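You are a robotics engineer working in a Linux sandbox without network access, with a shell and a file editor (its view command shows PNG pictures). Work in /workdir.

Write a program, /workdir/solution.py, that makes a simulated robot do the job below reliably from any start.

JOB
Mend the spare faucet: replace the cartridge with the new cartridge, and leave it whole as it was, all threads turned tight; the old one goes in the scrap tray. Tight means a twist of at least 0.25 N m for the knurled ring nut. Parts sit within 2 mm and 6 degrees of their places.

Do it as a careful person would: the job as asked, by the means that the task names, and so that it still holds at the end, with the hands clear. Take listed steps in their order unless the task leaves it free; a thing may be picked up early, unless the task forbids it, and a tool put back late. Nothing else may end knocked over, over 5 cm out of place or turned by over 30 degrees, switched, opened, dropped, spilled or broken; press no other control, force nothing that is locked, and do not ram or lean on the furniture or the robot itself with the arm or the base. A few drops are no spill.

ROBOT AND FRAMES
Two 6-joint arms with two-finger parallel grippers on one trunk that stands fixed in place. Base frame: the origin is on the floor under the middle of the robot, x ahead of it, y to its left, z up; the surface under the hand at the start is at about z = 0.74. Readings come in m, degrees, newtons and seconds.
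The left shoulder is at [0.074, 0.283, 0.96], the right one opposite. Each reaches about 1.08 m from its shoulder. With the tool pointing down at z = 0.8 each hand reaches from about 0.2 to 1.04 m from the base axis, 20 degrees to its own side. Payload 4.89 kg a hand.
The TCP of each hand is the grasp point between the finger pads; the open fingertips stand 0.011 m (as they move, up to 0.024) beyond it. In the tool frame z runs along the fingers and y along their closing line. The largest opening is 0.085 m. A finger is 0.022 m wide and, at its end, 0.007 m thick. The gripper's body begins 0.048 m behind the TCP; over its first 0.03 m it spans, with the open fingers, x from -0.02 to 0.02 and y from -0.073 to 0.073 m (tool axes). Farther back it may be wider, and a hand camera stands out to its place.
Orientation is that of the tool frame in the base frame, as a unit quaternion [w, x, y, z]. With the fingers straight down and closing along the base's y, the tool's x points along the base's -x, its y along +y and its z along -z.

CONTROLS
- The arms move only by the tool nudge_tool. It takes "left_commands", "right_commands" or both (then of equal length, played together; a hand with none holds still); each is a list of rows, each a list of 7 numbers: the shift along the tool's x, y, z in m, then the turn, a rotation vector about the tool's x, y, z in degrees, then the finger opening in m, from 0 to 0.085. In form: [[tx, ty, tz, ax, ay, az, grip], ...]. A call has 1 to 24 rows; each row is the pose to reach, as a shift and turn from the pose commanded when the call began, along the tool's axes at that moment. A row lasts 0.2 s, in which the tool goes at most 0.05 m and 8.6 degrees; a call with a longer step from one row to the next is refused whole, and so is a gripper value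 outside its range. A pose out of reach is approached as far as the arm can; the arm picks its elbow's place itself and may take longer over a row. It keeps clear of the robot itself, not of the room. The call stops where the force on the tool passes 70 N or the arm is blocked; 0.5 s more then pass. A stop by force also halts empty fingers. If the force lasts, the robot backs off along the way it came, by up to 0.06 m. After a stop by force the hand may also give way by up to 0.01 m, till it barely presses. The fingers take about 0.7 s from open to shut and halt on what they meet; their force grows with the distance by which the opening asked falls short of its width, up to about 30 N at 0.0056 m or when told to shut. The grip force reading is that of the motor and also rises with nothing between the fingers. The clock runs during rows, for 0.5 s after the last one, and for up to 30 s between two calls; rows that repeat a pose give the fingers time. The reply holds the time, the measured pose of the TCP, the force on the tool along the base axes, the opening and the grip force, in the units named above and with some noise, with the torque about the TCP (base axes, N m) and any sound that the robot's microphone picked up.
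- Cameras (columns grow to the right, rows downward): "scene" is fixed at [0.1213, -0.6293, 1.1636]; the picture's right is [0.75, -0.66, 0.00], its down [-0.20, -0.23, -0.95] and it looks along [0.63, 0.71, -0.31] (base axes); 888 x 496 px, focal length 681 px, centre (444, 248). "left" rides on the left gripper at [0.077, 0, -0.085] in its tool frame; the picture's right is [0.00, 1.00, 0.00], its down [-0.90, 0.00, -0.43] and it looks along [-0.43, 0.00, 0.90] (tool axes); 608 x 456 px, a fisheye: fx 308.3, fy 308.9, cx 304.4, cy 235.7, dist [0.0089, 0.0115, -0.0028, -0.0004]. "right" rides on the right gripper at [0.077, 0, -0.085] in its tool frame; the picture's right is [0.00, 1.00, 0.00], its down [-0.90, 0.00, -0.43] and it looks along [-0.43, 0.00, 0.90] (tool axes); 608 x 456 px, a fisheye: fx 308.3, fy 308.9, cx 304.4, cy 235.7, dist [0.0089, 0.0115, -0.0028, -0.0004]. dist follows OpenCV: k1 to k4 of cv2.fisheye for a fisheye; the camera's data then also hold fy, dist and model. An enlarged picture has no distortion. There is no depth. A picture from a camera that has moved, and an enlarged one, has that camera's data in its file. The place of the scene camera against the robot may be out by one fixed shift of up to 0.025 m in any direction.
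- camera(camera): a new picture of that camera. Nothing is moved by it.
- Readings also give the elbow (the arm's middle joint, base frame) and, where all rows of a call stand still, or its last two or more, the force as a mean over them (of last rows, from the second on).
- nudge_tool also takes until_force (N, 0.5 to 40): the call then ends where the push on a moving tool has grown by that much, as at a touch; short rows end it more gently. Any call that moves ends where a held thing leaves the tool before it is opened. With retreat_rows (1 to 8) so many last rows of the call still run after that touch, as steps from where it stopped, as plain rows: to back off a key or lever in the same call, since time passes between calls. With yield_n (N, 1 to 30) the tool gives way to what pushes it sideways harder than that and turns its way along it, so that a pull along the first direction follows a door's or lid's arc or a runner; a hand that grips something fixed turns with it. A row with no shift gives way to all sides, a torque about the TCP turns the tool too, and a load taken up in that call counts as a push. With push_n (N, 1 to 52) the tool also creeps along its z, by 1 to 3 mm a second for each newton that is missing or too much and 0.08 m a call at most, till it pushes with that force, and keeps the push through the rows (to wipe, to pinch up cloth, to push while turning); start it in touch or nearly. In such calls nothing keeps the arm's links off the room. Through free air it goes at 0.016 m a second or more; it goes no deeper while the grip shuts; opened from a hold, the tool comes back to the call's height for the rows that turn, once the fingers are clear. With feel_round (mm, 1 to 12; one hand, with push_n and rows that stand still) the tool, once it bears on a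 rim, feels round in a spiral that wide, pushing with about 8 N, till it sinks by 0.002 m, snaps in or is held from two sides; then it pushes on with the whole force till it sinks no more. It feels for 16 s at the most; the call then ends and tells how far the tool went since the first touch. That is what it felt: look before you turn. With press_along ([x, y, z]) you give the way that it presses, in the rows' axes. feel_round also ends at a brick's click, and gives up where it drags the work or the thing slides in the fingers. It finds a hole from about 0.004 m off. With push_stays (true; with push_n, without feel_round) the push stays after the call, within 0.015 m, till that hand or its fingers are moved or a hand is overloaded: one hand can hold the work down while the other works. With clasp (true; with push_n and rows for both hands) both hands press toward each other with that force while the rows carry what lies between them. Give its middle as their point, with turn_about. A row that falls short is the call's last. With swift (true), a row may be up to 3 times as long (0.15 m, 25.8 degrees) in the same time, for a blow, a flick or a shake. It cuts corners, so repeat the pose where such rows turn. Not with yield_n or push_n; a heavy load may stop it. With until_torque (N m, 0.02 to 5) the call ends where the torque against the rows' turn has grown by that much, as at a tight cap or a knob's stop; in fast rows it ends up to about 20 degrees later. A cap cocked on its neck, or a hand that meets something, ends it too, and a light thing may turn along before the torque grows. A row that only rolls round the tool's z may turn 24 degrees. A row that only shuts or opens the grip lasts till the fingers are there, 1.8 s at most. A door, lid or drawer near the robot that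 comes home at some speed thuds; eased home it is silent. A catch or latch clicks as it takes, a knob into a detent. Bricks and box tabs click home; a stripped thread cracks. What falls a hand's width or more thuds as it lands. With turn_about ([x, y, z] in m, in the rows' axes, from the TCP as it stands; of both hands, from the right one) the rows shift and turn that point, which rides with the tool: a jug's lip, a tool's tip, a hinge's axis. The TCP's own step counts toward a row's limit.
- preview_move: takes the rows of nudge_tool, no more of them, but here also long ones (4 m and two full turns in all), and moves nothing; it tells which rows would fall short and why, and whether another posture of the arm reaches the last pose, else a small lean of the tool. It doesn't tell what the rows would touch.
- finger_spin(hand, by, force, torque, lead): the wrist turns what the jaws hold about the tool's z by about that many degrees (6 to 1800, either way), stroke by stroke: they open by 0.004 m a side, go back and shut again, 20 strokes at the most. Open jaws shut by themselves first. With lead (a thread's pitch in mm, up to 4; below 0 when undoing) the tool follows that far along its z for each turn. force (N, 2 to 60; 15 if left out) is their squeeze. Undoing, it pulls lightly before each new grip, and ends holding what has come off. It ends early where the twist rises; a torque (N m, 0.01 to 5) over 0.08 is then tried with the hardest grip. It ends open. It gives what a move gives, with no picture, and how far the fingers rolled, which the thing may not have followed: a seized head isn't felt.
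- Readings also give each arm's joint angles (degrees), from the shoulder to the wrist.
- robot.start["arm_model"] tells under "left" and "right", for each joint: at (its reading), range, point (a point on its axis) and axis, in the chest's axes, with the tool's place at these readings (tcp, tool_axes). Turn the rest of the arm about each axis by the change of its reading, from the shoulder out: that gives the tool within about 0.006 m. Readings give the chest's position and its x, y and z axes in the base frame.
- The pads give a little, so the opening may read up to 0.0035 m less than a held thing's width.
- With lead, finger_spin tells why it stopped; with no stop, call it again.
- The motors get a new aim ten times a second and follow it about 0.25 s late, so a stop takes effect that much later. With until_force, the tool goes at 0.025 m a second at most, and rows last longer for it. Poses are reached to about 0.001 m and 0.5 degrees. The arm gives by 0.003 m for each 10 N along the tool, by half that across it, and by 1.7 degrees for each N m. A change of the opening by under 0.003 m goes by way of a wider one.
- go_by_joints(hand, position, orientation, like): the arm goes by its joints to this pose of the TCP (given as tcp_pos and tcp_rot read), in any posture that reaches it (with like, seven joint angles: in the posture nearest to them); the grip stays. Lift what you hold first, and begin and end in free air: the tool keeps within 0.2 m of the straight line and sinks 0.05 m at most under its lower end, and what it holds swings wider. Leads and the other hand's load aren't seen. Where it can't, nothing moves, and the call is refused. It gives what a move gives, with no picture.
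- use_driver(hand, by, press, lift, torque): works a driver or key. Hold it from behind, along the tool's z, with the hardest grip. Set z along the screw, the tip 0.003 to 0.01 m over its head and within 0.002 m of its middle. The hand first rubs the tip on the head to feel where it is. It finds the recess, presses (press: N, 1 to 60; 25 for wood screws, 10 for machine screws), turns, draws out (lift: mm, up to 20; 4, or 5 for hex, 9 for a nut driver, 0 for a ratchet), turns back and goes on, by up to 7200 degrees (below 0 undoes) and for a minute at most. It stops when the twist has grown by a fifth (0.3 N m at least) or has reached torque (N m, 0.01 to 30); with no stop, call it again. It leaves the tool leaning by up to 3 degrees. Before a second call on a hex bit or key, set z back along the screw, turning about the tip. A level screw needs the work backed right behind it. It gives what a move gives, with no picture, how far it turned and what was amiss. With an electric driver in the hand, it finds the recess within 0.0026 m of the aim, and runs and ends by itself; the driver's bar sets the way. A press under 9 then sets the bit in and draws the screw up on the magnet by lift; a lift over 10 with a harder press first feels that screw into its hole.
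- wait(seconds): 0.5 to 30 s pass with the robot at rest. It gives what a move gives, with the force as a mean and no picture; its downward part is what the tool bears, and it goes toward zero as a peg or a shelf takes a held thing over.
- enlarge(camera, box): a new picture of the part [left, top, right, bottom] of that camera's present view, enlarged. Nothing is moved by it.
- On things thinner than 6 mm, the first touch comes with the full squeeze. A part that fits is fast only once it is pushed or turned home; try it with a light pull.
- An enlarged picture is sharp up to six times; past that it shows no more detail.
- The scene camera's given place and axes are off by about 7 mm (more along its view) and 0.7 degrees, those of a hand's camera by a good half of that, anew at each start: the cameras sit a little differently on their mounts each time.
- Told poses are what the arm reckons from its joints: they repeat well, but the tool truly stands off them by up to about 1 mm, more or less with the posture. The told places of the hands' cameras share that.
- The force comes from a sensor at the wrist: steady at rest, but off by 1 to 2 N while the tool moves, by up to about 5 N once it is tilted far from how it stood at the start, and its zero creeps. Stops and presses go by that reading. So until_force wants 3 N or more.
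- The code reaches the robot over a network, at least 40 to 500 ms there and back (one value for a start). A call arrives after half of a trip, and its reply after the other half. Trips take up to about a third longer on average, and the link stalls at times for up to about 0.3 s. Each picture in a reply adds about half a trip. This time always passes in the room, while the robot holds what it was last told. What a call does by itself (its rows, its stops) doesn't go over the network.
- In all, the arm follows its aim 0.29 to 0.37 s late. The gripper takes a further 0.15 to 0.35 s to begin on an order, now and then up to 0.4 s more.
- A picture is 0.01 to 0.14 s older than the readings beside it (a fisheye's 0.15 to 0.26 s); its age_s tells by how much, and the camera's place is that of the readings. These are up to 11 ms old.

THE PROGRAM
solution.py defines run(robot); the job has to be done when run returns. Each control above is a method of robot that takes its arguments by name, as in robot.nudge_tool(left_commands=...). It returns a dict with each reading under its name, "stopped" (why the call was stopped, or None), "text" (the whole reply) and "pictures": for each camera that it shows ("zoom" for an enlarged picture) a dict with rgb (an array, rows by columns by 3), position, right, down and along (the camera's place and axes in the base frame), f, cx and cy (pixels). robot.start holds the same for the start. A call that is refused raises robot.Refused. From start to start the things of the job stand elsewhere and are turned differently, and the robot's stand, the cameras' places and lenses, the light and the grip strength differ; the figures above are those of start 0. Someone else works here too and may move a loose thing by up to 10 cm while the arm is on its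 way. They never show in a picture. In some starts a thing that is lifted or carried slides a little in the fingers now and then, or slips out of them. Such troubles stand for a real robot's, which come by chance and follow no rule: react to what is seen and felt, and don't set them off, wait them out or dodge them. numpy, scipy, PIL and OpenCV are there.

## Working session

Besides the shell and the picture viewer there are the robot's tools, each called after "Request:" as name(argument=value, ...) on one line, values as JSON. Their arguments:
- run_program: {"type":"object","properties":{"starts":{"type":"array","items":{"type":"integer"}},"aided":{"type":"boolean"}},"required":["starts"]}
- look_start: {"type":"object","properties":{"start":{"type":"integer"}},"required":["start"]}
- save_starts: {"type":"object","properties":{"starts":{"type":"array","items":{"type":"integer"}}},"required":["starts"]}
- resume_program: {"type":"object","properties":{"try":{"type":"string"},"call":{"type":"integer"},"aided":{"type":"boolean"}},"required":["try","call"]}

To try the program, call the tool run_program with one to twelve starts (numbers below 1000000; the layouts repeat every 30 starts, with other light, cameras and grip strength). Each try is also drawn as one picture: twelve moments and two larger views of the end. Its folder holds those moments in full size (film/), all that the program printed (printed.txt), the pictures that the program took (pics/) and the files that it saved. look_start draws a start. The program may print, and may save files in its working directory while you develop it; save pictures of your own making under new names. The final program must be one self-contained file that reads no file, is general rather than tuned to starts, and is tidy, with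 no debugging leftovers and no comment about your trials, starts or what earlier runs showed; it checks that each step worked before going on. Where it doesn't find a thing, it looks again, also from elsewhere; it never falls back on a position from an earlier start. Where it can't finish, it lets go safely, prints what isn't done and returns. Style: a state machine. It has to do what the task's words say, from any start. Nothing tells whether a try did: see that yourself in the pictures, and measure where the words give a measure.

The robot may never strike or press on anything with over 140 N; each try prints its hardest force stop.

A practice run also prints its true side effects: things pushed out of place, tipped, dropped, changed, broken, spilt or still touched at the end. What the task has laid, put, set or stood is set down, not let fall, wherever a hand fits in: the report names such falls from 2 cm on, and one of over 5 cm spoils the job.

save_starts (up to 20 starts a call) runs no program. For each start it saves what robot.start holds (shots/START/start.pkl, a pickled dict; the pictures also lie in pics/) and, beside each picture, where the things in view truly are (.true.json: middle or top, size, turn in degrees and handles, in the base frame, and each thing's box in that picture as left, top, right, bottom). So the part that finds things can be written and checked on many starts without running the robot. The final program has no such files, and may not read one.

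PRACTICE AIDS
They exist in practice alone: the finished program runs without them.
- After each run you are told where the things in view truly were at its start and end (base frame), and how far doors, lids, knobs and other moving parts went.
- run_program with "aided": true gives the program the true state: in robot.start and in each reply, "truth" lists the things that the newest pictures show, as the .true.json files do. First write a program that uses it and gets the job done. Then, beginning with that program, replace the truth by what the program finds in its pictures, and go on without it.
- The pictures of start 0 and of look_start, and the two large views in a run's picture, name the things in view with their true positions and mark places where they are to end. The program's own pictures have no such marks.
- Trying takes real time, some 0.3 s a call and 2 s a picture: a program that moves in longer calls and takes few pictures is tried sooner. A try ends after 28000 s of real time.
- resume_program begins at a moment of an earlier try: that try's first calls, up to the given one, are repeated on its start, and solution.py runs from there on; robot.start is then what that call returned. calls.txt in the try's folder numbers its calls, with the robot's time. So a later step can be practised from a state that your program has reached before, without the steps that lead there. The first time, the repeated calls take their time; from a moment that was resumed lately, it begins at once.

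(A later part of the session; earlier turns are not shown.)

```bash
cd /workdir && cat src/p3_view.py src/p4_find.py
```

```text
# ---------------------------------------------------------------- pictures

def sample(image, uv):
    """Bilinear values of an image at an array of (column, row) places."""
    flat = np.ascontiguousarray(uv, np.float32).reshape(-1, 2)
    padded = np.zeros((-(-len(flat) // 1024) * 1024, 2), np.float32)
    padded[:len(flat)] = flat
    values = cv2.remap(image, padded.reshape(-1, 1024, 2), None, cv2.INTER_LINEAR, borderMode=cv2.BORDER_CONSTANT)
    return values.reshape(len(padded), -1)[:len(flat)].reshape(uv.shape[:-1] + image.shape[2:])


class View:
    """A picture with its camera, and the things that may stand before what it is to show."""

    def __init__(self, picture, mount=None, screens=()):
        self.data, self.rgb, self.screens = picture, picture['rgb'], list(screens)
        axes = Rotation.from_matrix(np.transpose([picture[key] for key in ('right', 'down', 'along')])).as_matrix()
        self.told = Pose(picture['position'], axes)
        self.camera = self.told * (mount or Pose())
        self.fisheye = picture.get('model') == 'fisheye'
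        self.focal = float(picture['f']), float(picture['fy' if self.fisheye else 'f'])
        self.centre = float(picture['cx']) - 0.5, float(picture['cy']) - 0.5
        self.size = np.array(self.rgb.shape[1::-1])
        self.fields = {}

    def pixels(self, x, y, z):
        """Column and row of places given along the camera's axes."""
        if self.fisheye:
            across = np.sqrt(x * x + y * y) + 1e-9
            angle = np.arctan2(across, z)
            square, (k1, k2, k3, k4) = angle * angle, map(float, self.data['dist'])
            factor = angle * (1 + square * (k1 + square * (k2 + square * (k3 + square * k4)))) / across
        else:
            factor = 1 / np.maximum(z, 1e-4)
        return self.centre[0] + self.focal[0] * x * factor, self.centre[1] + self.focal[1] * y * factor

    def project(self, points, camera=None):
        return np.stack(self.pixels(*np.moveaxis((camera or self.camera).local(points), -1, 0)), -1)

    def shows(self, uv, margin=3):
        inside = ((uv > margin) & (uv < self.size - 1 - margin)).all(-1)
        return inside & (np.linalg.norm(uv - self.centre, axis=-1) < 335) if self.fisheye else inside

    def screened(self, points):
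        hidden = np.zeros(len(points), bool)
        for shape, pose in self.screens:
            hidden |= shape.hides(pose.local(points), pose.local(self.camera.p))
        return hidden

    def scale(self, point):
        """Pixels for each metre at that point."""
        return self.focal[0] / length(point - self.camera.p)

    def field(self, blur=0.0):
        """Edge strength and direction as a double-angle vector, free of contrast and its sign."""
        blur = round(blur * 2) / 2 if blur < 3 else round(blur)
        if not self.fields:
            smooth = cv2.GaussianBlur(np.log(self.rgb.astype(np.float32) + 16), (0, 0), 0.9)
            gx, gy = (cv2.Sobel(smooth, -1, *order, scale=1 / 8) for order in ((1, 0), (0, 1)))
            xx, yy, xy = (gx * gx).sum(2), (gy * gy).sum(2), (gx * gy).sum(2)
            self.relief = np.sqrt(xx + yy)
            around = cv2.GaussianBlur(xx + yy, (0, 0), 2.5) + 0.035 ** 2
            self.fields[0] = np.dstack([xx - yy, 2 * xy]) / (0.5 * (xx + yy) + around)[..., None]
        if blur not in self.fields:
            self.fields[blur] = cv2.GaussianBlur(self.fields[0], (0, 0), blur) * math.hypot(1, blur / 1.3)
        return self.fields[blur]

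    def edges(self, shape, pose, spacing):
        """The shape's edge points that this picture shows, and their directions, in the shape's frame."""
        points, along = shape.edges(pose.local(self.camera.p), spacing)
        placed = pose.carry(points)
        uv = self.project(placed)
        step = np.linalg.norm(self.project(placed + MM * along @ pose.R.T) - uv, axis=1)
        keep = self.shows(uv) & (step > 0.25 * MM * self.scale(pose.p))
        keep[keep] = ~self.screened(placed[keep])
        return points[keep], along[keep]

    def normals(self, points, along):
        uv = self.project(points)
        step = self.project(points + 0.5 * MM * along) - uv
        step /= np.linalg.norm(step, axis=-1, keepdims=True) + 1e-9
        return uv, np.stack([-step[..., 1], step[..., 0]], -1)

    def response(self, uv, normal, blur=0.0):
        """How well the picture's edges at uv run across these normals."""
        field = sample(self.field(blur), uv)
        nx, ny = normal[..., 0], normal[..., 1]
        return field[..., 0] * (nx * nx - ny * ny) + field[..., 1] * 2 * nx * ny


def match(view, shape, pose, spacing=1.5 * MM):
    """The share of the shape's edges that the picture bears out."""
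    points, along = view.edges(shape, pose, spacing)
    if len(points) < 20:
        return 0.0
    uv, normal = view.normals(pose.carry(points), along @ pose.R.T)
    offsets = np.linspace(-1, 1, 3) * max(0.7, 0.25 * MM * view.scale(pose.p))
    best = view.response(uv[:, None] + offsets[:, None] * normal[:, None], normal[:, None]).max(1)
    return float(np.clip(best / 0.7, -0.3, 1).mean())


def adjust(scene, spread, reaches, spacing=1.5 * MM):
    """Fits parameters so that shapes lie on the pictures' edges.

    scene(x) lists (view, camera, shape, pose); x starts at zero with the given spread.
    Each of the reaches is one round, with edges sought so far to either side."""
    spread = np.array(spread, float)
    x = np.zeros(len(spread))
    for reach in reaches:
        marks = []
        for view, camera, shape, pose in scene(x):
            view.camera = camera
            points, along = view.edges(shape, pose, spacing)
            uv, normal = view.normals(pose.carry(points), along @ pose.R.T)
            span = max(1.5, reach * view.scale(pose.p))
            offsets = np.arange(-math.ceil(2 * span), math.ceil(2 * span) + 1) * 0.5
            profile = view.response(uv[:, None] + offsets[:, None] * normal[:, None], normal[:, None], 0.5)
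            peak = np.clip((profile * np.exp(-0.7 * (offsets / span) ** 2)).argmax(1), 1, len(offsets) - 2)
            before, top, after = (profile[np.arange(len(uv)), peak + k] for k in (-1, 0, 1))
            offset = offsets[peak] + np.clip(0.25 * (after - before) / np.maximum(2 * top - before - after, 1e-3), -1, 1)
            weight = np.clip(top - 0.15, 0, 0.6)
            marks.append((points, normal, uv + offset[:, None] * normal, weight, span))

        def misses(values):
            return np.concatenate([((view.project(pose.carry(points), camera) - target) * normal).sum(1)
                                   for (view, camera, _, pose), (points, normal, target, _, _) in zip(scene(values), marks)])

        weight = np.concatenate([mark[3] for mark in marks])
        width = np.concatenate([np.full(len(mark[3]), max(0.6, 0.4 * mark[4])) for mark in marks])
        miss = misses(x)
        slope = np.transpose([(misses(x + 0.01 * step) - miss) / 0.01 for step in np.diag(spread)])
        change = np.zeros(len(x))
        for _ in range(6):
            trust = 0.1 * weight / (1 + ((miss + slope @ change) / width) ** 2) ** 2
            change = -np.linalg.solve((slope.T * trust) @ slope + np.eye(len(x)), slope.T @ (trust * miss) + x / spread)
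        x = x + change * spread
    for view, camera, _, _ in scene(x):
        view.camera = camera
    return x


# ---------------------------------------------------------------- finding things in a picture

def sweep(view, points, along, shifts, blur):
    """The score of a set of edge points for each of many shifts."""
    ends = [view.camera.local(points + step * along).astype(np.float32) for step in (0, MM)]
    scores = []
    for chunk in np.array_split((shifts @ view.camera.R).astype(np.float32), 1 + len(shifts) // 500):
        (u, v), (du, dv) = (view.pixels(*(end[:, k] + chunk[:, k, None] for k in range(3))) for end in ends)
        du, dv = du - u, dv - v
        field = cv2.remap(view.field(blur), u, v, cv2.INTER_LINEAR)
        response = (field[..., 0] * (dv * dv - du * du) - field[..., 1] * 2 * du * dv) / (du * du + dv * dv + 1e-9)
        scores.append(np.minimum(response, 1).mean(1))
    return np.concatenate(scores)


def thinned(points, along, count):
    keep = np.unique(np.linspace(0, len(points) - 1, count).astype(int))
    return points[keep], along[keep]


def flat_grid(xs, ys):
    return np.stack(np.meshgrid(xs, ys, [0.0], indexing='ij'), -1).reshape(-1, 3)


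def distinct(scored, apart, count):
    """The best of (score, pose) pairs, leaving out those that lie close to a better one."""
    kept = []
    for score, pose in sorted(scored, key=lambda pair: -pair[0]):
        if len(kept) < count and all(length(pose.p - other.p) > apart for _, other in kept):
            kept.append((score, pose))
    return kept


def scan(view, shape, rests, area, step, count):
    """Likely places of a shape in an area (x and y spans), in any of the given rest poses."""
    shifts = flat_grid(*(np.arange(low, high, step) for low, high in area))
    shifts = shifts[view.shows(view.project(shifts + rests[0].p), 8)]
    if not len(shifts):
        return []
    blur = 0.6 * step * view.scale(np.median(shifts, 0) + rests[0].p)
    scored = []
    for rest in rests:
        points, along = thinned(*shape.edges(rest.local(rest.p + UP), 2 * MM), 70)
        scores = sweep(view, rest.carry(points), along @ rest.R.T, shifts, blur)
        scored += [(scores[i], rest.shifted(shifts[i])) for i in np.argsort(-scores)[:12 * count]]
    return [pose for _, pose in distinct(scored, 3 * step, count)]


def settle(view, shape, pose, spread, reaches=(2.0, 1.2, 0.7), axes=np.eye(3)):
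    """The fitted pose; spread is the doubt in its shift (mm) and turn (degrees) along the axes."""
    free = np.flatnonzero(spread)
    units = np.array([MM, MM, MM, 1, 1, 1])

    def posed(x):
        change = np.zeros(6)
        change[free] = x
        return pose.shifted(axes @ change[:3], axes @ change[3:])

    camera = view.camera
    spacing = max(1.5 * MM, 2.5 / view.scale(pose.p))
    return posed(adjust(lambda x: [(view, camera, shape, posed(x))], (units * spread)[free],
                        np.array(reaches) * MM, spacing))


def seek(view, shape, guesses, reach, spread, tries=2, axes=np.eye(3)):
    """The best (match, pose) within reach of the guesses, along the first two of the axes."""
    step = max(reach / 12, 1.2 * MM, 1.5 / view.scale(guesses[0].p))
    ticks = np.arange(-round(reach / step), round(reach / step) + 1) * step
    shifts = flat_grid(ticks, ticks) @ axes.T
    scored = []
    for guess in guesses:
        points, along = view.edges(shape, guess, 2 * MM)
        if len(points) >= 15:
            points, along = thinned(points, along, 160)
            scores = sweep(view, guess.carry(points), along @ guess.R.T, shifts, 0.6 * step * view.scale(guess.p))
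            scored += distinct([(scores[i], guess.shifted(shifts[i])) for i in np.argsort(-scores)[:12]], 2 * step, 2)
    best = (0.0, guesses[0])
    for _, pose in sorted(scored, key=lambda pair: -pair[0])[:tries]:
        pose = settle(view, shape, pose, spread, (max(2.0, 1.5 * step / MM), 1.6, 1.0, 0.7), axes)
        best = max(best, (match(view, shape, pose), pose), key=lambda pair: pair[0])
    return best


def turned(pose, angles):
    return [pose.shifted(0, [0, 0, angle]) for angle in angles]


def polish(view, shape, found, spread, variants, axes=np.eye(3)):
    """Tries to better a (match, pose) by fitting again from variants of the pose."""
    for _ in range(3):
        fits = [settle(view, shape, pose, spread, (1.4, 1.0, 0.7), axes) for pose in variants(found[1])]
        best = max(((match(view, shape, pose), pose) for pose in fits), key=lambda pair: pair[0])
        if best[0] < found[0] + 0.015:
            return max(found, best, key=lambda pair: pair[0])
        found = best
    return found


def fit_faucet(view, shape, guess, reach, doubt=0.3):
    """The faucet's (match, pose) near a guess; doubt is that in its height, in mm."""
    spread = [5, 5, doubt, 0, 0, 3]
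    found = seek(view, shape, turned(guess, (-6, -3, 0, 3, 6)), reach, spread)
    return found if found[0] > 0.8 else polish(view, shape, found, spread, lambda pose: turned(pose, (-2, 2)))


def restarts(view, part, sideways=None):
    """Variants of a part's pose along the ways in which one picture leaves most doubt."""
    def variants(pose):
        ray = (pose.p - view.camera.p) / length(pose.p - view.camera.p)
        poses = [pose.shifted(ray * step * MM) for step in (-4, 4)]
        if part.period:
            poses += [pose * Pose(R=about_z(angle)) for angle in (-4, -2, 2, 4)]
        if sideways is not None:
            poses += [pose.shifted(0, sideways * angle) for angle in (-4, 4)]
        return poses
    return variants


def fit_part(view, part, guesses, reach, tilt=0.0, tries=3):
    """A part's (match, pose) near the guesses; tilt is the doubt in its lean, in degrees."""
    spread = [5, 5, 4, tilt, tilt, 5]
    found = seek(view, part.shape, guesses, reach, spread, tries)
    if found[0] < 0.35:
        return found
    if part.period == 180:
        spins = [found[1] * Pose(R=about_z(angle)) for angle in part.yaws(10)]
        found = seek(view, part.shape, spins, 0, spread, 4)
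    return polish(view, part.shape, found, spread, restarts(view, part))


def warmth(view, part, pose, radius, heights):
    """How much more red than blue the visible places on a part's wall are, from -1 to 1."""
    angle = np.radians(np.arange(0, 360, 10))
    points = np.vstack([np.c_[radius * np.cos(angle), radius * np.sin(angle), z + 0 * angle] for z in heights]) * MM
    points = pose.carry(points[~part.shape.hides(points, pose.local(view.camera.p))])
    uv = view.project(points[~view.screened(points)])
    if view.shows(uv).sum() < 8:
        return 0.0
    red, _, blue = sample(view.rgb, uv[view.shows(uv)]).astype(float).T
    return float(np.median((red - blue) / (red + blue + 10)))


def right_colour(view, part, pose):
    """The new cartridge is blue, the old one brown and the nut golden."""
    if part in (OLD, NEW):
        tint = warmth(view, part, pose, 17.6, (8, 14, 20, 26))
        return tint < 0.05 if part is NEW else tint > -0.15
    if part is NUT:
        return warmth(view, part, pose, 18, (13.9, 18.1)) > 0.15
    return True


def fit_tray(view):
    """The pose of the red scrap tray with x along its length, if all of it is in view."""
    step, xs, ys = 0.003, np.arange(0.3, 1.1, 0.003), np.arange(-0.7, 0.7, 0.003)
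    uv = view.project(flat_grid(xs, ys) + UP * (TABLE + 0.018)).reshape(len(xs), len(ys), 2)
    red, green, blue = np.moveaxis(sample(view.rgb, uv).astype(float), -1, 0)
    mask = (red > 1.6 * np.maximum(green, blue) + 8) & view.shows(uv)
    mask = cv2.morphologyEx(mask.astype(np.uint8), cv2.MORPH_CLOSE, np.ones((3, 3), np.uint8))
    for contour in sorted(cv2.findContours(mask, cv2.RETR_EXTERNAL, cv2.CHAIN_APPROX_SIMPLE)[0],
                          key=cv2.contourArea, reverse=True)[:2]:
        corners = cv2.boxPoints(cv2.minAreaRect(contour))[:, ::-1] * step + [xs[0], ys[0]]
        short, long = sorted((corners[1] - corners[0], corners[2] - corners[1]), key=length)
        if abs(length(short) - 0.11) < 0.018 and abs(length(long) - 0.13) < 0.018:
            return Pose([*corners.mean(0), TABLE + 0.004], about_z(bearing(long)))
    return None
```

```bash
cd /workdir && cat src/p5_hand.py dev.py
```

```text
# ---------------------------------------------------------------- the hands

DOWN = np.diag([-1.0, 1.0, -1.0])
TRAVEL = TABLE + 0.2
LOOKOUT = TABLE + 0.34
REACH = 0.888
WRIST = 162


class Setback(Exception):
    """A step didn't work and may be tried again."""


class Dropped(Setback):
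    """The held part has left the fingers."""


def upright(position, yaw=0.0, pitch=0.0):
    """A tool pose with the fingers down; a positive pitch swings them away from the camera's side."""
    return Pose(position, about_z(yaw) @ turn([0, -pitch, 0]) @ DOWN)


def tool_yaw(pose):
    return wrap(bearing(pose.R[:, 1]) - 90)


def fingertips(width):
    """How far the fingertips stand beyond the TCP."""
    return (24 - 13 * (width / 0.085) ** 2.8) * MM


def finger_blocks(width):
    """Spans in mm of the fingers and the palm in the tool frame."""
    half, tip = width / MM / 2, fingertips(width) / MM
    blocks = [((-21, 21), (-73, 73), (-90, -46))]
    for side in (-1, 1):
        for x, inner, outer, end in ((11.5, half - 0.5, half + 8, tip), (14, half + 6, half + 20, tip - 20),
                                     (20, half + 4, min(73, half + 38), tip - 42)):
            blocks.append(((-x, x), sorted((side * inner, side * outer)), (-60, end)))
    return blocks


def clearance(tool, width, points):
    """The gap between points and the hand as it comes along its z to that pose."""
    wrist_and_camera = [((-42, 42), (-45, 45), (-90, -76)), ((40, 105), (-25, 25), (-90, -58))]
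    spans = np.array(finger_blocks(width) + wrist_and_camera) * MM
    local = tool.local(points)[:, None]
    gaps = np.maximum(np.maximum(spans[:, :2, 0] - local[..., :2], local[..., :2] - spans[:, :2, 1]), 0)
    return np.linalg.norm(gaps, axis=-1)[local[..., 2] < spans[:, 2, 1]].min(initial=1.0)


class Hand:
    """One arm with its gripper and camera."""

    def __init__(self, robot, side, readings):
        self.robot, self.side, self.readings = robot, side, readings
        self.sign = 1 if side == 'left' else -1
        self.base = np.add(robot.start['chest position'], robot.start['arm_model'][side]['point'][0])[:2]
        self.lens = View(robot.start['pictures'][side])
        self.bracket = self.pose.inverse() * self.lens.told
        self.mount = None
        self.opening = 0.085
        self.load = self.grasp = None
        self.snapped = False

    def read(self, name):
        return np.array(self.readings[f'{self.side}_{name}'], float)

    @property
    def pose(self):
        w, x, y, z = self.read('tcp_rot')
        return Pose(self.read('tcp_pos'), Rotation.from_quat([x, y, z, w]).as_matrix())

    @property
    def width(self):
        return float(self.read('width'))

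    @property
    def push(self):
        return float(self.read('contact_force')[2])

    @property
    def twist(self):
        return float(self.read('ft_torque')[2])

    def heading(self, point):
        """The tool's yaw at that point with the wrist in the middle of its range."""
        line = point[:2] - self.base
        return bearing(line) + self.sign * math.degrees(math.asin(0.133 / max(length(line), 0.2)))

    def wrist(self, pose):
        return wrap(tool_yaw(pose) - self.heading(pose.p))

    def reaches(self, point):
        return 0.25 < length(point[:2] - self.base) < REACH

    def toward(self, point):
        """The place within reach that is nearest to the point."""
        line = np.append(point[:2] - self.base, 0)
        return point - line * max(0, 1 - (REACH - 0.002) / length(line))

    def note(self, reply):
        self.readings.update(reply)
        self.snapped |= any('heard' in line and 'snap' in line for line in reply['text'].splitlines())
        if self.load and self.width < self.grasp_width / 2:
            raise Dropped(f'the {self.load.name} slipped out of the fingers')
        return reply

    def play(self, rows, **options):
        """Plays rows of (shift, turn); tells whether a touch or a twist ended them."""
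        commands = [[*map(float, shift), *map(float, spin), float(self.opening)] for shift, spin in rows]
        reply = self.note(self.robot.nudge_tool(**{f'{self.side}_commands': commands}, **options))
        if reply['stopped'] and not options:
            raise Setback(f"the {self.side} arm was stopped: {reply['stopped']}")
        return bool(reply['stopped'])

    def wait(self):
        self.note(self.robot.wait(seconds=0.5))

    def go(self, *goals, step=0.035, touch=None):
        """Moves through the goals, the way round that the wrist can turn; tells whether it touched."""
        start = here = self.pose
        path = []
        for goal in goals:
            swing = self.heading(goal.p) + self.wrist(goal) - self.heading(here.p) - self.wrist(here)
            lean = turn_vector(about_z(-swing) @ goal.R @ here.R.T)
            count = math.ceil(max(length(goal.p - here.p) / step, (abs(swing) + length(lean)) / 8, 0.5))
            path += [Pose(here.p + t * (goal.p - here.p), about_z(t * swing) @ turn(t * lean) @ here.R)
                     for t in np.arange(1, count + 1) / count]
            here = goal
        while path:
            steps = [start.inverse() * pose for pose in path[:24]]
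            rows = list(itertools.takewhile(lambda row: length(row[1]) < 165, ((s.p, turn_vector(s.R)) for s in steps)))
            if self.play(rows, **({'until_force': touch} if touch else {})):
                return True
            start, path = path[len(rows) - 1], path[len(rows):]
        if length(self.pose.p - here.p) > 0.012:
            raise Setback(f'the {self.side} arm fell short of its goal')
        return False

    def travel(self, goal):
        """Moves to the goal by way of the height at which nothing is in the way."""
        here = self.pose
        if length(here.p[:2] - goal.p[:2]) < 0.01 and here.p[2] > TRAVEL - 0.01:
            return self.go(goal)
        ends = [pose.shifted(UP * (TRAVEL - pose.p[2])) for pose in (here, goal)]
        low = [pose.p[2] < TRAVEL - 0.006 for pose in (here, goal)]
        return self.go(*itertools.compress(ends, low), goal, step=0.03 if self.load else 0.04)

    def sink(self, depth, step=2.5 * MM):
        """Lowers the commanded pose (raises it if below zero), also against a contact, and lets the force settle."""
        count = math.ceil(abs(depth) / step)
        shift = -depth * self.pose.R[2]
        self.play([(shift * min(1, k / count), (0, 0, 0)) for k in range(1, count + 3)])

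    def roll(self, angle, advance=0.0, rate=24, **options):
        """Rolls about the tool's z, clockwise from above, and goes along it."""
        count = max(1, math.ceil(abs(angle) / rate))
        return self.play([((0, 0, advance * k / count), (0, 0, angle * k / count)) for k in range(1, count + 1)],
                         **options)

    def fingers(self, opening):
        self.opening = opening
        self.play([((0, 0, 0), (0, 0, 0))])

    def take(self, part, place):
        self.load, self.grasp, self.grasp_width = part, self.pose.inverse() * place, self.width

    def release(self, opening):
        self.load = self.grasp = None
        self.fingers(opening)

    def rest(self):
        self.travel(upright([0.5, 0.44 * self.sign, LOOKOUT]))

    def look(self, points=None):
        """The camera's whole view, or an enlarged one of those points."""
        self.wait()
        if points is None:
            picture = self.note(self.robot.camera(camera=self.side))['pictures'][self.side]
        else:
            uv = self.lens.project(points, self.pose * self.bracket * (self.mount or Pose()))
            middle, half = (uv.min(0) + uv.max(0)) / 2, np.clip(np.ptp(uv, axis=0).max() / 2 + 10, 55, 228)
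            corner = np.clip(middle - half, 0, self.lens.size - 2 * half)
            box = [int(value) for value in (*corner, *(corner + 2 * half))]
            picture = self.note(self.robot.enlarge(camera=self.side, box=box))['pictures']['zoom']
        fingers = Shape(*[Block(*spans, 'none') for spans in finger_blocks(self.width)])
        return View(picture, self.mount, [(fingers, self.pose)])


# ======== DEV ONLY
import time as _t, traceback as _tb
_LOG = open('dev.txt', 'w'); _S = dict(n=0, job=None, truth={}, views=[])
np.set_printoptions(precision=4, suppress=True, linewidth=200)
def _l(*a):
    j = _S['job']; print('%6.1f' % (j.hand.readings['time_s'] if j else 0), *a, file=_LOG, flush=True)
def _ps(p): return '(%.1f %.1f %.1f y%.1f t%.1f)' % (*(p.p * 1000), p.yaw, p.tilt) if isinstance(p, Pose) else str(p)
_TN = {'old cartridge': 'cartridge', 'new cartridge': 'new cartridge', 'ring nut': 'knurled ring nut', 'dome': 'faucet dome', 'lever': 'faucet lever'}
def _tr(part):
    t = _S['truth'].get(_TN[part.name] if part else 'spare faucet')
    return '' if not t else 'T[%s y%s t%s z%s]' % (t['centre'], t['yaw'] + 90, t['tilt'], t['foot_top_z'][0])
def _ov(view, shape, pose, tag):
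    im = view.rgb.copy(); P, _ = view.edges(shape, pose, 1.5 * MM)
    for u in view.project(pose.carry(P)): cv2.circle(im, tuple(int(c) for c in np.round(u * 16)), 10, (0, 255, 0), -1, cv2.LINE_AA, 4)
    _S['views'].append((getattr(view, 'no', -1), tag, cv2.imencode('.jpg', im)[1]))
def _wrap(owner, name, after):
    f = getattr(owner, name) if owner else globals()[name]
    def g(*a, **k):
        t = _t.process_time(); r = f(*a, **k); after(r, _t.process_time() - t, *a, **k); return r
    g.__name__ = name
    setattr(owner, name, g) if owner else globals().__setitem__(name, g)
_note = Hand.note
def _n(self, reply):
    for t in reply.get('truth', []):
        if 'centre' in t: _S['truth'][t['name']] = t
    h = [l for l in reply['text'].splitlines() if 'heard' in l]
    if h: _l('   ', h)
    return _note(self, reply)
Hand.note = _n
def _hs(h): return '%s p%s yaw %.1f w %.1f F%s Tz %.2f' % (h.side[0], (h.pose.p * 1000).round(1), tool_yaw(h.pose), h.width * 1000, h.read('contact_force'), h.twist)
_wrap(Hand, 'play', lambda r, dt, h, rows, **o: _l('    play', len(rows), o or '', 'STOP' if r else '', _hs(h)))
_PICS = []
def _lk(v, dt, h, pts=None):
    v.no = len(_PICS); pic = dict(v.data); pic['rgb'] = cv2.imencode('.png', pic['rgb'])[1]; j = _S['job']
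    _PICS.append(dict(tag=_S.get('state'), side=h.side, pose=(h.pose.p, h.pose.R), width=h.width, truth=dict(_S['truth']), pic=pic, mount=h.mount and (h.mount.p, h.mount.R),
                      part=j.part and j.part.name, held=h.load and (h.grasp.p, h.grasp.R), fitted=[p.name for p in j.fitted], faucet=j.faucet and (j.faucet.p, j.faucet.R)))
    _l('  look', v.no, h.side, 'wide' if pts is None else 'zoom')
_wrap(Hand, 'look', _lk)
_wrap(None, 'fit_faucet', lambda r, dt, v, sh, *a, **k: (_l('  faucet %.2f' % r[0], _ps(r[1]), _tr(None), '%.1fs' % dt), _ov(v, sh, r[1], 'faucet %.2f' % r[0])))
_wrap(None, 'fit_part', lambda r, dt, v, p, *a, **k: (_l('  part', p.name, '%.2f' % r[0], _ps(r[1]), _tr(p), '%.1fs' % dt), _ov(v, p.shape, r[1], p.name + ' %.2f' % r[0])))
_wrap(None, 'fit_tray', lambda r, dt, v: _l('  tray', _ps(r), _S['truth'].get('scrap tray', {}).get('centre')))
_wrap(None, 'warmth', lambda r, dt, *a: _l('  warmth %.2f' % r))
_wrap(Job, 'see_load', lambda r, dt, j, v: (_l('  load', _ps(j.hand.grasp), 'world', _ps(j.hand.pose * j.hand.grasp), 'match %.2f' % match(v, j.part.shape, j.hand.pose * j.hand.grasp), _tr(j.part), '%.1fs' % dt), _ov(v, j.part.shape, j.hand.pose * j.hand.grasp, 'load')))
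_wrap(Job, 'seen_on_faucet', lambda r, dt, j, p: _l('  on faucet', p.name, r and _ps((j.faucet * p.seat).inverse() * r), _tr(p)))
_wrap(Job, 'calibrate', lambda r, dt, j: _l('  mount', (j.hand.mount.p * 1000).round(1), turn_vector(j.hand.mount.R).round(2), _ps(j.faucet)))
_wrap(Job, 'free_spot', lambda r, dt, *a: _l('  spot', _ps(r), '%.1fs' % dt))
_wrap(Job, 'recover', lambda r, dt, j, tr: _l('TROUBLE', repr(tr), _tr(j.part)))
def _state(name):
    f = getattr(Job, name)
    def g(self):
        _S['state'] = name; _l('STATE', name, self.part and self.part.name); return f(self)
    g.__name__ = name; setattr(Job, name, g)
for _x in 'withdraw choose search grasp turn_up hand_over unscrew lift park scrap fit tighten check inspect finish'.split():
    if hasattr(Job, _x): _state(_x)
def run(robot):
    import pickle
    job = _S['job'] = Job(robot)
    try:
        if 'prepare' in globals(): prepare(job, robot)
        job.run()
    except Exception:
        _l(_tb.format_exc()); print(_tb.format_exc()[-900:])
    finally:
        print('t', job.hand.readings['time_s'], 'cpu %.0f' % _t.process_time())
        pickle.dump(_PICS, open('log.pkl', 'wb')); pickle.dump(_S['views'], open('ov.pkl', 'wb'))
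```

```bash
cd /workdir && cat src/p6_job.py
```

```text
# ---------------------------------------------------------------- the job

WORK_AREA = ((0.24, 1.02), (-0.66, 0.66))
LOOKOUTS = [(0.66, 0.06), (0.66, 0.3), (0.68, -0.28), (0.45, 0.18), (0.45, -0.18), (0.8, 0.18), (0.8, -0.16),
            (0.55, 0.5), (0.55, -0.52), (0.34, 0.0)]
SURE = 0.62
TIGHT = 0.45


class Unfinished(Exception):
    """The job cannot be carried on."""


class Job:
    """A state machine: each state is a method that returns the next one."""

    def __init__(self, robot):
        readings = dict(robot.start)
        self.hands = [Hand(robot, side, readings) for side in ('left', 'right')]
        self.hand = self.hands[1]
        self.faucet = self.tray = self.part = None
        self.fitted = [OLD, NUT, DOME, LEVER]
        self.places = {}
        self.hints = {}
        self.scrapped = False
        self.setbacks = collections.Counter()

    def run(self):
        state = self.choose
        while state:
            try:
                state = state()
            except (Setback, self.hand.robot.Refused) as trouble:
                print(f'{state.__name__}: {trouble}')
                state = self.recover(trouble)
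            except Unfinished as trouble:
                print(f'Stopping: {trouble}.')
                state = self.finish

    # ------------------------------------------------------------ states

    def recover(self, trouble):
        """Books a setback and picks the state that follows it."""
        self.setbacks[self.part] += 1
        if isinstance(trouble, Dropped):
            self.hints[self.part] = self.hand.pose.p
            self.hand.load = None
        if self.setbacks[self.part] > 12:
            return self.finish
        return self.park if self.hand.load else self.withdraw

    def withdraw(self):
        """Opens the empty fingers and backs them out."""
        hand = self.hand
        if hand.width < 0.06:
            hand.release(min(0.085, hand.width + 0.02))
        if hand.pose.p[2] < TRAVEL:
            back = hand.pose * Pose(-UP * 0.03)
            hand.go(back, back.shifted(UP * max(0, TRAVEL - back.p[2])), step=0.01)
        return self.choose

    def choose(self):
        """Picks the part that is next to be moved."""
        if self.faucet is None:
            self.search_faucet()
        if OLD in self.fitted:
            self.part = self.fitted[-1]
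        elif not self.scrapped and self.setbacks[OLD] < 6:
            self.part = OLD
        elif self.fitted != ASSEMBLY:
            self.part = ASSEMBLY[len(self.fitted)]
        else:
            return self.inspect
        if self.setbacks[self.part] > 8:
            raise Unfinished(f'too many setbacks with the {self.part.name}')
        return self.grasp if self.part in self.fitted or self.part in self.places else self.search

    def search(self):
        """Looks for the part: on the faucet if it was lost there, then all over the table."""
        part = self.part
        hint = self.hints.get(part, np.array([0.66, 0.3, TABLE]))
        if length(hint[:2] - self.faucet.p[:2]) < 0.05:
            place = self.seen_on_faucet(part)
            if place:
                self.places[part] = place
                return self.grasp
        for view in self.lookouts(hint):
            place = self.spot_part(view, part)
            if place:
                self.places[part] = place
                return self.grasp
        self.setbacks[part] += 4
        raise Setback(f'the {part.name} is nowhere to be seen')

    def grasp(self):
        """Takes hold of the part, looking at it from above and again between the open fingers."""
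        part = self.part
        place = self.faucet * part.seat if part in self.fitted else self.places[part]
        hand = self.employ(place.p, prefer='right' if part is OLD else 'left')
        hand.opening = part.opening
        goal = self.plan_grasp(place)
        for _ in range(4):
            above = goal.shifted(UP * max(TRAVEL - goal.p[2], 0.035))
            hand.travel(above)
            place = self.locate(part, place)
            goal = self.plan_grasp(place)
            if length(goal.p[:2] - above.p[:2]) < 0.01 and abs(wrap(tool_yaw(goal) - tool_yaw(above))) < 15:
                break
        else:
            raise Setback(f'the {part.name} does not keep its place')
        if part is OLD and part not in self.fitted and self.in_tray(place):
            self.scrapped = True
            return self.choose
        if place.tilt > 40:
            return self.turn_up
        self.close_on(part, place, goal)
        return self.unscrew if part is NUT and self.on_faucet(place) else self.lift

    def turn_up(self):
        raise Unfinished('the part is not upright')

    def unscrew(self):
        """Turns the nut off in long strokes, till a light pull finds it free."""
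        hand, grasp = self.hand, self.hand.grasp
        undone = 0 if NUT in self.fitted else 720
        hand.load = None
        for press in (4 * MM, 7 * MM, 10 * MM):
            hand.sink(press)
            hand.roll(-12, rate=2)
            hand.roll(-6, rate=6)
            loose = abs(hand.twist) < 0.2
            hand.sink(-press)
            if loose:
                break
        for _ in range(8):
            stroke = WRIST - hand.wrist(hand.pose)
            hand.roll(-stroke, -PITCH * stroke / 360)
            undone += stroke
            if abs(hand.width - NUT.width) > 3 * MM:
                raise Setback('the fingers have lost the nut')
            if undone > 900:
                before = hand.push
                hand.sink(-3 * MM)
                if hand.push - before > -2.5:
                    hand.take(NUT, hand.pose * grasp)
                    return self.lift
                hand.sink(3 * MM)
            hand.fingers(0.058)
            hand.roll(hand.wrist(hand.pose) + WRIST)
            hand.fingers(0.0)
        raise Setback('the nut does not come free')

    def lift(self):
        """Draws the part off gently, making sure that nothing else comes with it."""
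        hand, part = self.hand, self.part
        start, before = hand.pose, hand.push
        fitted = part in self.fitted
        if fitted:
            self.fitted.remove(part)
        self.places.pop(part, None)
        hand.sink(-14 * MM)
        if hand.push - before < -6:
            hand.go(start, step=2 * MM, touch=8)
            hand.release(part.opening)
            if fitted:
                self.fitted.append(part)
            raise Setback(f'the {part.name} does not come away')
        hand.go(hand.pose.shifted(UP * max(TRAVEL - hand.pose.p[2], 0.015)), step=0.02)
        if part is OLD:
            return self.scrap
        return self.park if OLD in self.fitted or not hand.reaches(self.faucet.p) else self.fit

    def park(self):
        """Stands the held part on a free spot of the table."""
        hand, part = self.hand, self.part
        wish = np.array([max(0.43, self.faucet.p[0] - 0.21), 0.5 * self.faucet.p[1], TABLE])
        flipped = part is LEVER and hand.grasp.R[0, 0] > 0
        hand.travel(upright([wish[0] + 0.03, wish[1], TRAVEL], 90 * flipped))
        view = hand.look()
        self.see_load(hand.look(self.load_points()))
        held = hand.pose * hand.grasp
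        standing = Pose([0, 0, TABLE], aligning(held.R[:, 2], UP) @ held.R)
        self.set_down(self.free_spot(view, standing, wish))
        return self.withdraw

    def scrap(self):
        """Sets the old cartridge down in the scrap tray."""
        hand = self.hand
        if self.tray is None:
            self.search_tray()
        for _ in range(3):
            spot = hand.toward(self.tray.p)
            if length(spot - self.tray.p) > 0.025:
                return self.park
            hand.travel(upright([spot[0], spot[1], TRAVEL]))
            tray = fit_tray(hand.look())
            if tray and length(tray.p - self.tray.p) < 0.01:
                self.see_load(hand.look(self.load_points()))
                held = hand.pose * hand.grasp
                self.tray = tray
                self.set_down(Pose(hand.toward(tray.p), aligning(held.R[:, 2], UP) @ held.R))
                return self.withdraw
            if tray:
                self.tray = tray
            else:
                self.search_tray()
        raise Setback('the scrap tray does not keep its place')

    def fit(self):
        """Lowers the held part onto the faucet, feeling round if it catches on a rim, and presses it home."""
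        hand, part = self.hand, self.part
        if part is LEVER and hand.grasp.R[0, 0] > 0:
            return self.park
        self.see_load(self.over_faucet())
        held = hand.pose * hand.grasp
        twist = wrap(held.yaw - self.faucet.yaw, part.period) if part.period else 0.0
        orientation = about_z(-twist) @ aligning(held.R[:, 2], UP) @ held.R
        seat = Pose((self.faucet * part.seat).p + UP * THREAD * (part is NUT), orientation)
        goal = seat * hand.grasp.inverse()
        hand.snapped = False
        hand.go(goal.shifted(UP * (part.entry + 7 * MM)), step=0.008)
        for offset in ((0, 0), (1, 0), (-1, 0), (0, 1), (0, -1), (2, 0), (-2, 0), (0, 2), (0, -2)):
            if self.slide_in(goal.shifted(self.faucet.R[:, :2] @ offset * MM)):
                break
        else:
            raise Setback(f'the {part.name} does not go on')
        before, depth = hand.push, 0.0
        while depth == 0 or part.snaps and not hand.snapped and depth < 12 * MM:
            hand.sink(5 * MM)
            depth += 5 * MM
        if hand.push - before < 3:
            raise Setback(f'there is nothing under the {part.name}')
        hand.sink(MM - depth)
        hand.release(part.opening)
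        self.hints[part] = self.faucet.p
        return self.tighten if part is NUT else self.check

    def tighten(self):
        """Runs the nut down with a light grip, then turns it tight in small steps."""
        hand = self.hand
        for _ in range(3):
            for _ in range(7):
                hand.roll(hand.wrist(hand.pose) - WRIST)
                hand.fingers(NUT.width - 3 * MM)
                hand.sink(1.5 * MM)
                snug = hand.roll(2 * WRIST, PITCH * WRIST / 180, rate=15, until_torque=0.15)
                hand.fingers(0.06)
                if snug:
                    break
                hand.sink(-1.5 * MM)
            else:
                break
            hand.roll(wrap(tool_yaw(hand.pose) - hand.heading(hand.pose.p))
                      - wrap(self.faucet.yaw - hand.heading(hand.pose.p)))
            if self.turn_tight():
                return self.check
        self.places[NUT] = self.faucet * NUT.seat
        raise Setback('the nut does not turn tight')

    def check(self):
        """Makes sure that the part sits where it belongs."""
        part, snapped = self.part, self.hand.snapped
        self.hand.go(self.hand.pose.shifted(UP * max(0, TRAVEL - self.hand.pose.p[2])), step=0.02)
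        place = self.seen_on_faucet(part)
        if place is None:
            raise Setback(f'the {part.name} is not on the faucet')
        off = (self.faucet * part.seat).inverse() * place
        askew = part.period and abs(wrap(off.yaw, part.period)) > 5
        silent = part.snaps and not snapped and self.setbacks[part] < 2
        if length(off.p) > 2.6 * MM or off.tilt > 4 or askew or silent:
            self.places[part] = place
            raise Setback(f'the {part.name} is not home')
        self.fitted.append(part)
        return self.choose

    def inspect(self):
        """Makes sure that the old cartridge still lies in the tray."""
        self.part = OLD
        if self.scrapped:
            hand = self.employ(self.places[OLD].p, prefer='right')
            hand.travel(upright(hand.toward(np.append(self.places[OLD].p[:2], TRAVEL))))
            self.scrapped = False
            self.scrapped = self.in_tray(self.locate(OLD, self.places[OLD]))
            if not self.scrapped:
                raise Setback('the old cartridge is not in the tray')
        return self.finish

    def finish(self):
        """Lets go of everything, takes the hands away and tells what is left undone."""
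        for step in (self.park, self.withdraw, self.hand.rest) if self.hand.load else (self.withdraw, self.hand.rest):
            try:
                step()
            except (Setback, self.hand.robot.Refused) as trouble:
                print(f'While leaving: {trouble}')
        undone = [f'the {part.name} is not fitted anew' for part in ASSEMBLY
                  if OLD in self.fitted or part not in self.fitted]
        undone += ['the old cartridge is not in the scrap tray'] * (not self.scrapped)
        print('Not done: ' + '; '.join(undone) + '.' if undone else 'The faucet is mended.')
        return None

    # ------------------------------------------------------------ looking

    def use(self, hand):
        if hand is not self.hand:
            self.hand.rest()
            self.hand = hand
        return hand

    def employ(self, point, prefer):
        """Brings in a hand that reaches the point, with its camera set true."""
        hands = [hand for hand in self.hands if hand.reaches(point)]
        if not hands:
            raise Setback('neither hand reaches that far')
        hand = self.use(max(hands, key=lambda hand: hand.side == prefer))
        if hand.mount is None:
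            self.calibrate()
        return hand

    def lookouts(self, hint):
        """Views of the table from one place after another, those near the hint first."""
        for x, y in sorted(LOOKOUTS, key=lambda post: length(np.subtract(post, hint[:2]))):
            post = upright([x, y, LOOKOUT])
            if not self.hand.load:
                self.use(self.hands[y < 0]).opening = 0.085
            if self.hand.reaches(post.p):
                self.hand.travel(post)
                yield self.hand.look()

    def search_faucet(self):
        shape = faucet_shape(self.fitted)
        for view in self.lookouts(self.faucet.p if self.faucet else LOOKOUTS[0]):
            rests = turned(Pose(UP * TABLE), range(0, 360, 10))
            for guess in scan(view, shape, rests, ((0.4, 0.98), (-0.35, 0.42)), 0.008, 6):
                score, pose = seek(view, shape, turned(guess, (-5, 0, 5)), 0.012, [6, 6, 6, 0, 0, 4], 1)
                if score > 0.5:
                    score, pose = fit_faucet(self.hand.look(pose.carry(shape.hull)), shape, pose, 0.01, doubt=6)
                    if score > 0.55:
                        self.faucet = Pose([pose.p[0], pose.p[1], TABLE], pose.R)
                        return
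        raise Unfinished('the faucet is nowhere to be seen')

    def search_tray(self):
        for view in self.lookouts(self.tray.p if self.tray else (0.7, -0.3)):
            tray = fit_tray(view)
            if tray:
                self.tray = tray
                return
        raise Unfinished('the scrap tray is nowhere to be seen')

    def calibrate(self):
        """Finds how the camera truly sits on the hand, from three views round the faucet."""
        hand, shape = self.hand, faucet_shape(self.fitted)
        above = hand.toward(self.faucet.p + UP * (TRAVEL + 0.015 - TABLE))
        hand.travel(upright(above, hand.heading(above)))
        views, seen = [], []
        for angle in (0, 85, -170):
            hand.roll(angle)
            views.append(hand.look(self.faucet.carry(shape.hull)))
            score, pose = fit_faucet(views[-1], shape, self.faucet, 0.025, doubt=8)
            if score < 0.5:
                self.search_faucet()
                raise Setback('the faucet is not where it was')
            seen.append(pose)
        slopes = np.vstack([np.c_[-view.told.R, np.eye(3)[:, :2]] for view in views])
        *shift, x, y = np.linalg.lstsq(slopes, np.concatenate([pose.p - UP * TABLE for pose in seen]), rcond=None)[0]

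        def mount(change):
            return Pose(shift + change[:3], turn(change[3:6]))

        def faucet(change):
            return Pose([x + change[6], y + change[7], TABLE], about_z(change[8]) @ seen[0].R)

        change = adjust(lambda c: [(view, view.told * mount(c), shape, faucet(c)) for view in views],
                        [3 * MM] * 3 + [0.4] * 3 + [3 * MM, 3 * MM, 1], np.array([3, 2.5, 2, 1.5, 1, 0.7, 0.6]) * MM)
        if min(match(view, shape, faucet(change)) for view in views) < SURE:
            raise Setback('the views of the faucet do not agree')
        hand.mount, self.faucet = mount(change), faucet(change)
        hand.roll(hand.wrist(hand.pose) - wrap(self.faucet.yaw - hand.heading(above)))

    def load_points(self):
        hand = self.hand
        hull = hand.grasp.carry(hand.load.shape.hull)
        return hand.pose.carry(np.vstack([hull[np.abs(hull[:, 0]) < 0.045] + [dx, 0, 0] for dx in (-0.008, 0.008)]))

    def see_faucet(self, cover=None):
        """Measures the faucet's place anew; gives the picture, or None if the faucet has gone from there."""
        hand, shape = self.hand, faucet_shape(self.fitted)
        points = self.faucet.carry(shape.hull[shape.hull[:, 0] > -0.086])
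        if cover:
            points = np.vstack([points, (self.faucet * cover.seat).carry(cover.shape.hull[::3] * [0.3, 1, 1.5])])
        view = hand.look(np.vstack([points, self.load_points()]) if hand.load else points)
        if hand.load or cover:
            view.screens.append((hand.load.shape, hand.pose * hand.grasp) if hand.load
                                else (cover.shape, self.faucet * cover.seat))
        score, pose = fit_faucet(view, shape, self.faucet, 0.02)
        del view.screens[1:]
        if score < SURE:
            return None
        self.faucet = Pose([pose.p[0], pose.p[1], TABLE], pose.R)
        return view

    def over_faucet(self, cover=None):
        """Brings the hand over the faucet, wherever that is now, and gives the picture from there."""
        for _ in range(4):
            hand = self.hand
            above = upright(hand.toward(np.append(self.faucet.p[:2], TRAVEL)), self.faucet.yaw)
            hand.travel(above)
            view = self.see_faucet(cover)
            if view is None:
                self.search_faucet()
                self.use(hand)
            elif length(self.faucet.p[:2] - above.p[:2]) < 0.006:
                return view
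        raise Setback('the hand does not get over the faucet')

    def seen_on_faucet(self, part):
        """The pose of a part that sits, or lies loose, on top of those that are fitted."""
        self.employ(self.faucet.p, prefer=self.hand.side).opening = part.opening
        view = self.over_faucet(cover=part)
        view.screens.append((faucet_shape(self.fitted), self.faucet))
        seat = self.faucet * part.seat
        spread = [0.3, 0.3, 2, 1, 1, 2]
        found = seek(view, part.shape, [seat.shifted(UP * rise * MM) for rise in (0, 2, 4, 6)], 0, spread, 3)
        if part.period:
            found = polish(view, part.shape, found, spread, lambda pose: turned(pose, (-2.5, 2.5)))
        if found[0] < 0.75:
            guesses = [seat.shifted(UP * rise, lean) * Pose(R=about_z(yaw))
                       for rise in np.linspace(5 * MM, part.entry + 3 * MM, 4) for yaw in part.yaws(30)
                       for lean in ((0, 0, 0), (12, 0, 0), (-12, 0, 0), (0, 12, 0), (0, -12, 0))]
            found = max(found, fit_part(view, part, guesses, 0.008, tilt=6, tries=6), key=lambda pair: pair[0])
        return found[1] if found[0] > SURE and right_colour(view, part, found[1]) else None

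    def see_load(self, view):
        """Measures how the part sits in the fingers, as it may have slid."""
        hand, part = self.hand, self.hand.load
        tool, spread = hand.pose, [2, 2, 0.7, 1, 2, 3]
        axes = tool.R[:, [0, 2, 1]] * [1, 1, -1]
        pad = Pose(UP * 0.012)
        known = tool * hand.grasp
        kept = settle(view, part.shape, known, spread, axes=axes)
        kept = match(view, part.shape, kept), kept
        guesses = [tool * pad * Pose(R=turn([0, lean, 0])) * pad.inverse() * hand.grasp for lean in range(-24, 25, 6)]
        found = polish(view, part.shape, seek(view, part.shape, guesses, 0.012, spread, 4, axes), spread,
                       restarts(view, part, tool.R[:, 1]), axes)
        score, pose = found if found[0] > kept[0] + 0.03 else kept
        slid = known.inverse() * pose
        if score > 0.55 and (length(slid.p) > 2.5 * MM or length(turn_vector(slid.R)) > 3):
            hand.grasp = tool.inverse() * pose

    def locate(self, part, place):
        """Measures anew a part that is thought to be at that place."""
        if part in self.fitted:
            if self.see_faucet() is None:
                self.withdraw()
                self.search_faucet()
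                raise Setback('the faucet is not where it was')
            return self.faucet * part.seat
        view = self.hand.look(place.carry(part.shape.hull) + self.margins(len(part.shape.hull)))
        if self.on_faucet(place):
            view.screens.append((faucet_shape(self.fitted), self.faucet))
        score, pose = fit_part(view, part, [place], 0.02, tilt=2 * (place.tilt > 3))
        if score < SURE or not right_colour(view, part, pose):
            self.hints[part] = self.places.pop(part).p
            raise Setback(f'the {part.name} is not where it was')
        self.places[part] = pose
        return pose

    @staticmethod
    def margins(count):
        return np.resize(np.array([[1, 1, 0], [-1, 1, 0], [1, -1, 0], [-1, -1, 0], [0, 0, 0]]) * 0.018, (count, 3))

    def spot_part(self, view, part):
        """The part's pose if it is in this view of the table; each likely place is enlarged to be sure."""
        rests = [part.resting(about_z(yaw)) for yaw in (part.yaws(15) if part is LEVER else [0])]
        likely = [seek(view, part.shape, [guess], 0.008, [4, 4, 2, 0, 0, 6], 1)
                  for guess in scan(view, part.shape, rests, WORK_AREA, 0.005, 10)]
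        for score, guess in distinct(likely, 0.03, 4):
            if score > 0.4:
                zoom = self.hand.look(guess.carry(part.shape.hull) + self.margins(len(part.shape.hull)))
                score, pose = fit_part(zoom, part, turned(guess, (-5, 0, 5)), 0.01)
                if score > SURE + 0.05 and right_colour(zoom, part, pose):
                    return pose
        return None

    def on_faucet(self, place):
        return place.p[2] > TABLE + 0.075

    def in_tray(self, place):
        tray = fit_tray(self.hand.look())
        if tray is None:
            return False
        self.tray = tray
        return bool((np.abs(tray.local(place.carry(OLD.middle))[:2]) < [0.055, 0.045]).all())

    # ------------------------------------------------------------ handling

    def obstacles(self):
        """Points on the faucet and on the parts that stand about, but for the part in hand."""
        clouds = [self.faucet.carry(faucet_shape([part for part in self.fitted if part is not self.part]).hull)]
        return np.vstack(clouds + [place.carry(part.shape.hull) for part, place in self.places.items()
                                   if part is not self.part])

    def plan_grasp(self, place):
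        """The tool's pose on the part: clear of other things, and turned as little as may be."""
        hand, part = self.hand, self.part
        if part in self.fitted:
            return place * Pose(UP * part.hold, DOWN)
        wanted = self.faucet.yaw if self.on_faucet(place) else 0.0
        spins = np.arange(0, 360, 180) if part.period else np.arange(0, 360, 15) + wanted - place.yaw
        obstacles = self.obstacles()

        def cost(option):
            spin, tool = option
            crowding = 0 if self.on_faucet(place) else max(0, 0.015 - clearance(tool, part.opening, obstacles))
            return (abs(wrap(tool_yaw(tool) - wanted)) + 4e4 * crowding + 400 * abs(tool.R[2, 1])
                    + 2000 * (abs(hand.wrist(tool)) > WRIST + 6) + 200 * (part is LEVER and spin != 0))

        return min(((spin, place * Pose(UP * part.hold, about_z(spin) @ DOWN)) for spin in spins), key=cost)[1]

    def close_on(self, part, place, goal):
        """Comes down round the part, looks once more and shuts the fingers."""
        hand = self.hand
        grasp = goal.inverse() * place
        near = goal * Pose(-UP * 0.035)
        if hand.go(near, step=0.03, touch=6) or hand.go(goal, step=3.5 * MM, touch=5):
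            if length(hand.pose.p - goal.p) > 4 * MM:
                raise Setback(f'the fingers met something on the way to the {part.name}')
            hand.sink(-MM)
        seen = self.locate(part, place)
        miss = (seen.p - place.p + goal.p - hand.pose.p) * [1, 1, 0]
        if length(miss) > 6 * MM or part.period and abs(wrap(seen.yaw - place.yaw, part.period)) > 10:
            raise Setback(f'the {part.name} is not between the fingers')
        if length(miss) > 1.2 * MM:
            hand.go(hand.pose.shifted(miss))
        hand.fingers(0.0)
        if abs(hand.width - part.width) > 3 * MM:
            raise Setback(f'the fingers did not shut on the {part.name}')
        hand.take(part, Pose(place.p * UP + (hand.pose * grasp).p * [1, 1, 0], (hand.pose * grasp).R))

    def free_spot(self, view, orientation, wish):
        """A pose for the held part on bare table near the wished place, with room for the hand."""
        hand, part = self.hand, self.hand.load
        view.field()
        view.screens.append((part.shape, hand.pose * hand.grasp))
        patch = flat_grid(*[np.arange(-0.15, 0.15, 0.004)] * 2)
        outline = orientation.carry(part.shape.hull)[::3, :2]
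        patch = patch[np.linalg.norm(patch[:, None, :2] - outline, axis=-1).min(1) < 0.035] + UP * TABLE
        relief, obstacles = cv2.dilate(view.relief, np.ones((3, 3))), self.obstacles()
        options = []
        for spot in flat_grid(np.arange(0.36, 0.66, 0.02), np.arange(-0.28, 0.29, 0.02)):
            uv = view.project(patch + spot)
            if view.shows(uv).all() and all(other.reaches(spot) for other in self.hands):
                busy = np.percentile(sample(relief, uv), 98)
                options.append((max(busy, 0.05) * 3 + length(spot[:2] - wish[:2]), spot))
        for _, spot in sorted(options, key=lambda option: option[0]):
            place = orientation.shifted(spot)
            if (clearance(place * hand.grasp.inverse(), part.opening, obstacles) > 0.02
                    and np.linalg.norm(obstacles[::4, None, :2] - outline[::4] - spot[:2], axis=-1).min() > 0.04
                    and view.screened(patch[::6] + spot).mean() < 0.1):
                return place
        raise Setback('there is no free spot on the table')

    def set_down(self, place):
        """Lowers the held part till the surface at that place bears it, and lets go."""
        hand, part = self.hand, self.hand.load
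        goal = place * hand.grasp.inverse()
        hand.travel(goal.shifted(UP * 0.11))
        hand.go(goal.shifted(UP * 0.04), step=0.014)
        touched = (hand.go(goal.shifted(UP * 0.012), step=0.005, touch=5)
                   or hand.go(goal.shifted(-UP * 0.012), step=1.5 * MM, touch=4))
        if not touched or hand.pose.p[2] > goal.p[2] + 0.009:
            raise Setback(f'the {part.name} did not come to stand')
        self.places[part] = hand.pose * hand.grasp
        self.places[part] = Pose([*self.places[part].p[:2], place.p[2]], place.R)
        hand.release(part.opening)

    def slide_in(self, goal):
        """Lowers the held part toward its seat; backs off a little and tells so if it stays on a rim."""
        hand = self.hand
        hand.go(Pose([goal.p[0], goal.p[1], hand.pose.p[2]], goal.R))
        for _ in range(5):
            hand.go(Pose([*hand.pose.p[:2], goal.p[2] - 3 * MM], goal.R), step=1.5 * MM, touch=4)
            height = hand.pose.p[2]
            if height < goal.p[2] + 3 * MM:
                return True
            hand.sink(4 * MM)
            if hand.pose.p[2] > height - 1.5 * MM:
                break
        hand.sink(-7 * MM)
        return False

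    def turn_tight(self):
        """Grips the snug nut hard and turns it by small steps till the twist is well over the least asked."""
        hand = self.hand
        if self.see_faucet(cover=NUT) is None:
            raise Setback('the faucet is not where it was')
        hand.go(Pose((self.faucet * NUT.seat).p + UP * NUT.hold, hand.pose.R))
        idle = hand.twist
        hand.fingers(0.0)
        hand.sink(5 * MM)
        best = 0.0
        for _ in range(10):
            hand.roll(3)
            twists = [hand.twist]
            for _ in range(2):
                hand.wait()
                twists.append(hand.twist)
            best = max(best, np.median(twists) - idle)
            if best > TIGHT:
                break
        hand.fingers(0.06)
        hand.sink(-5 * MM)
        return best > 0.33


def run(robot):
    Job(robot).run()
```

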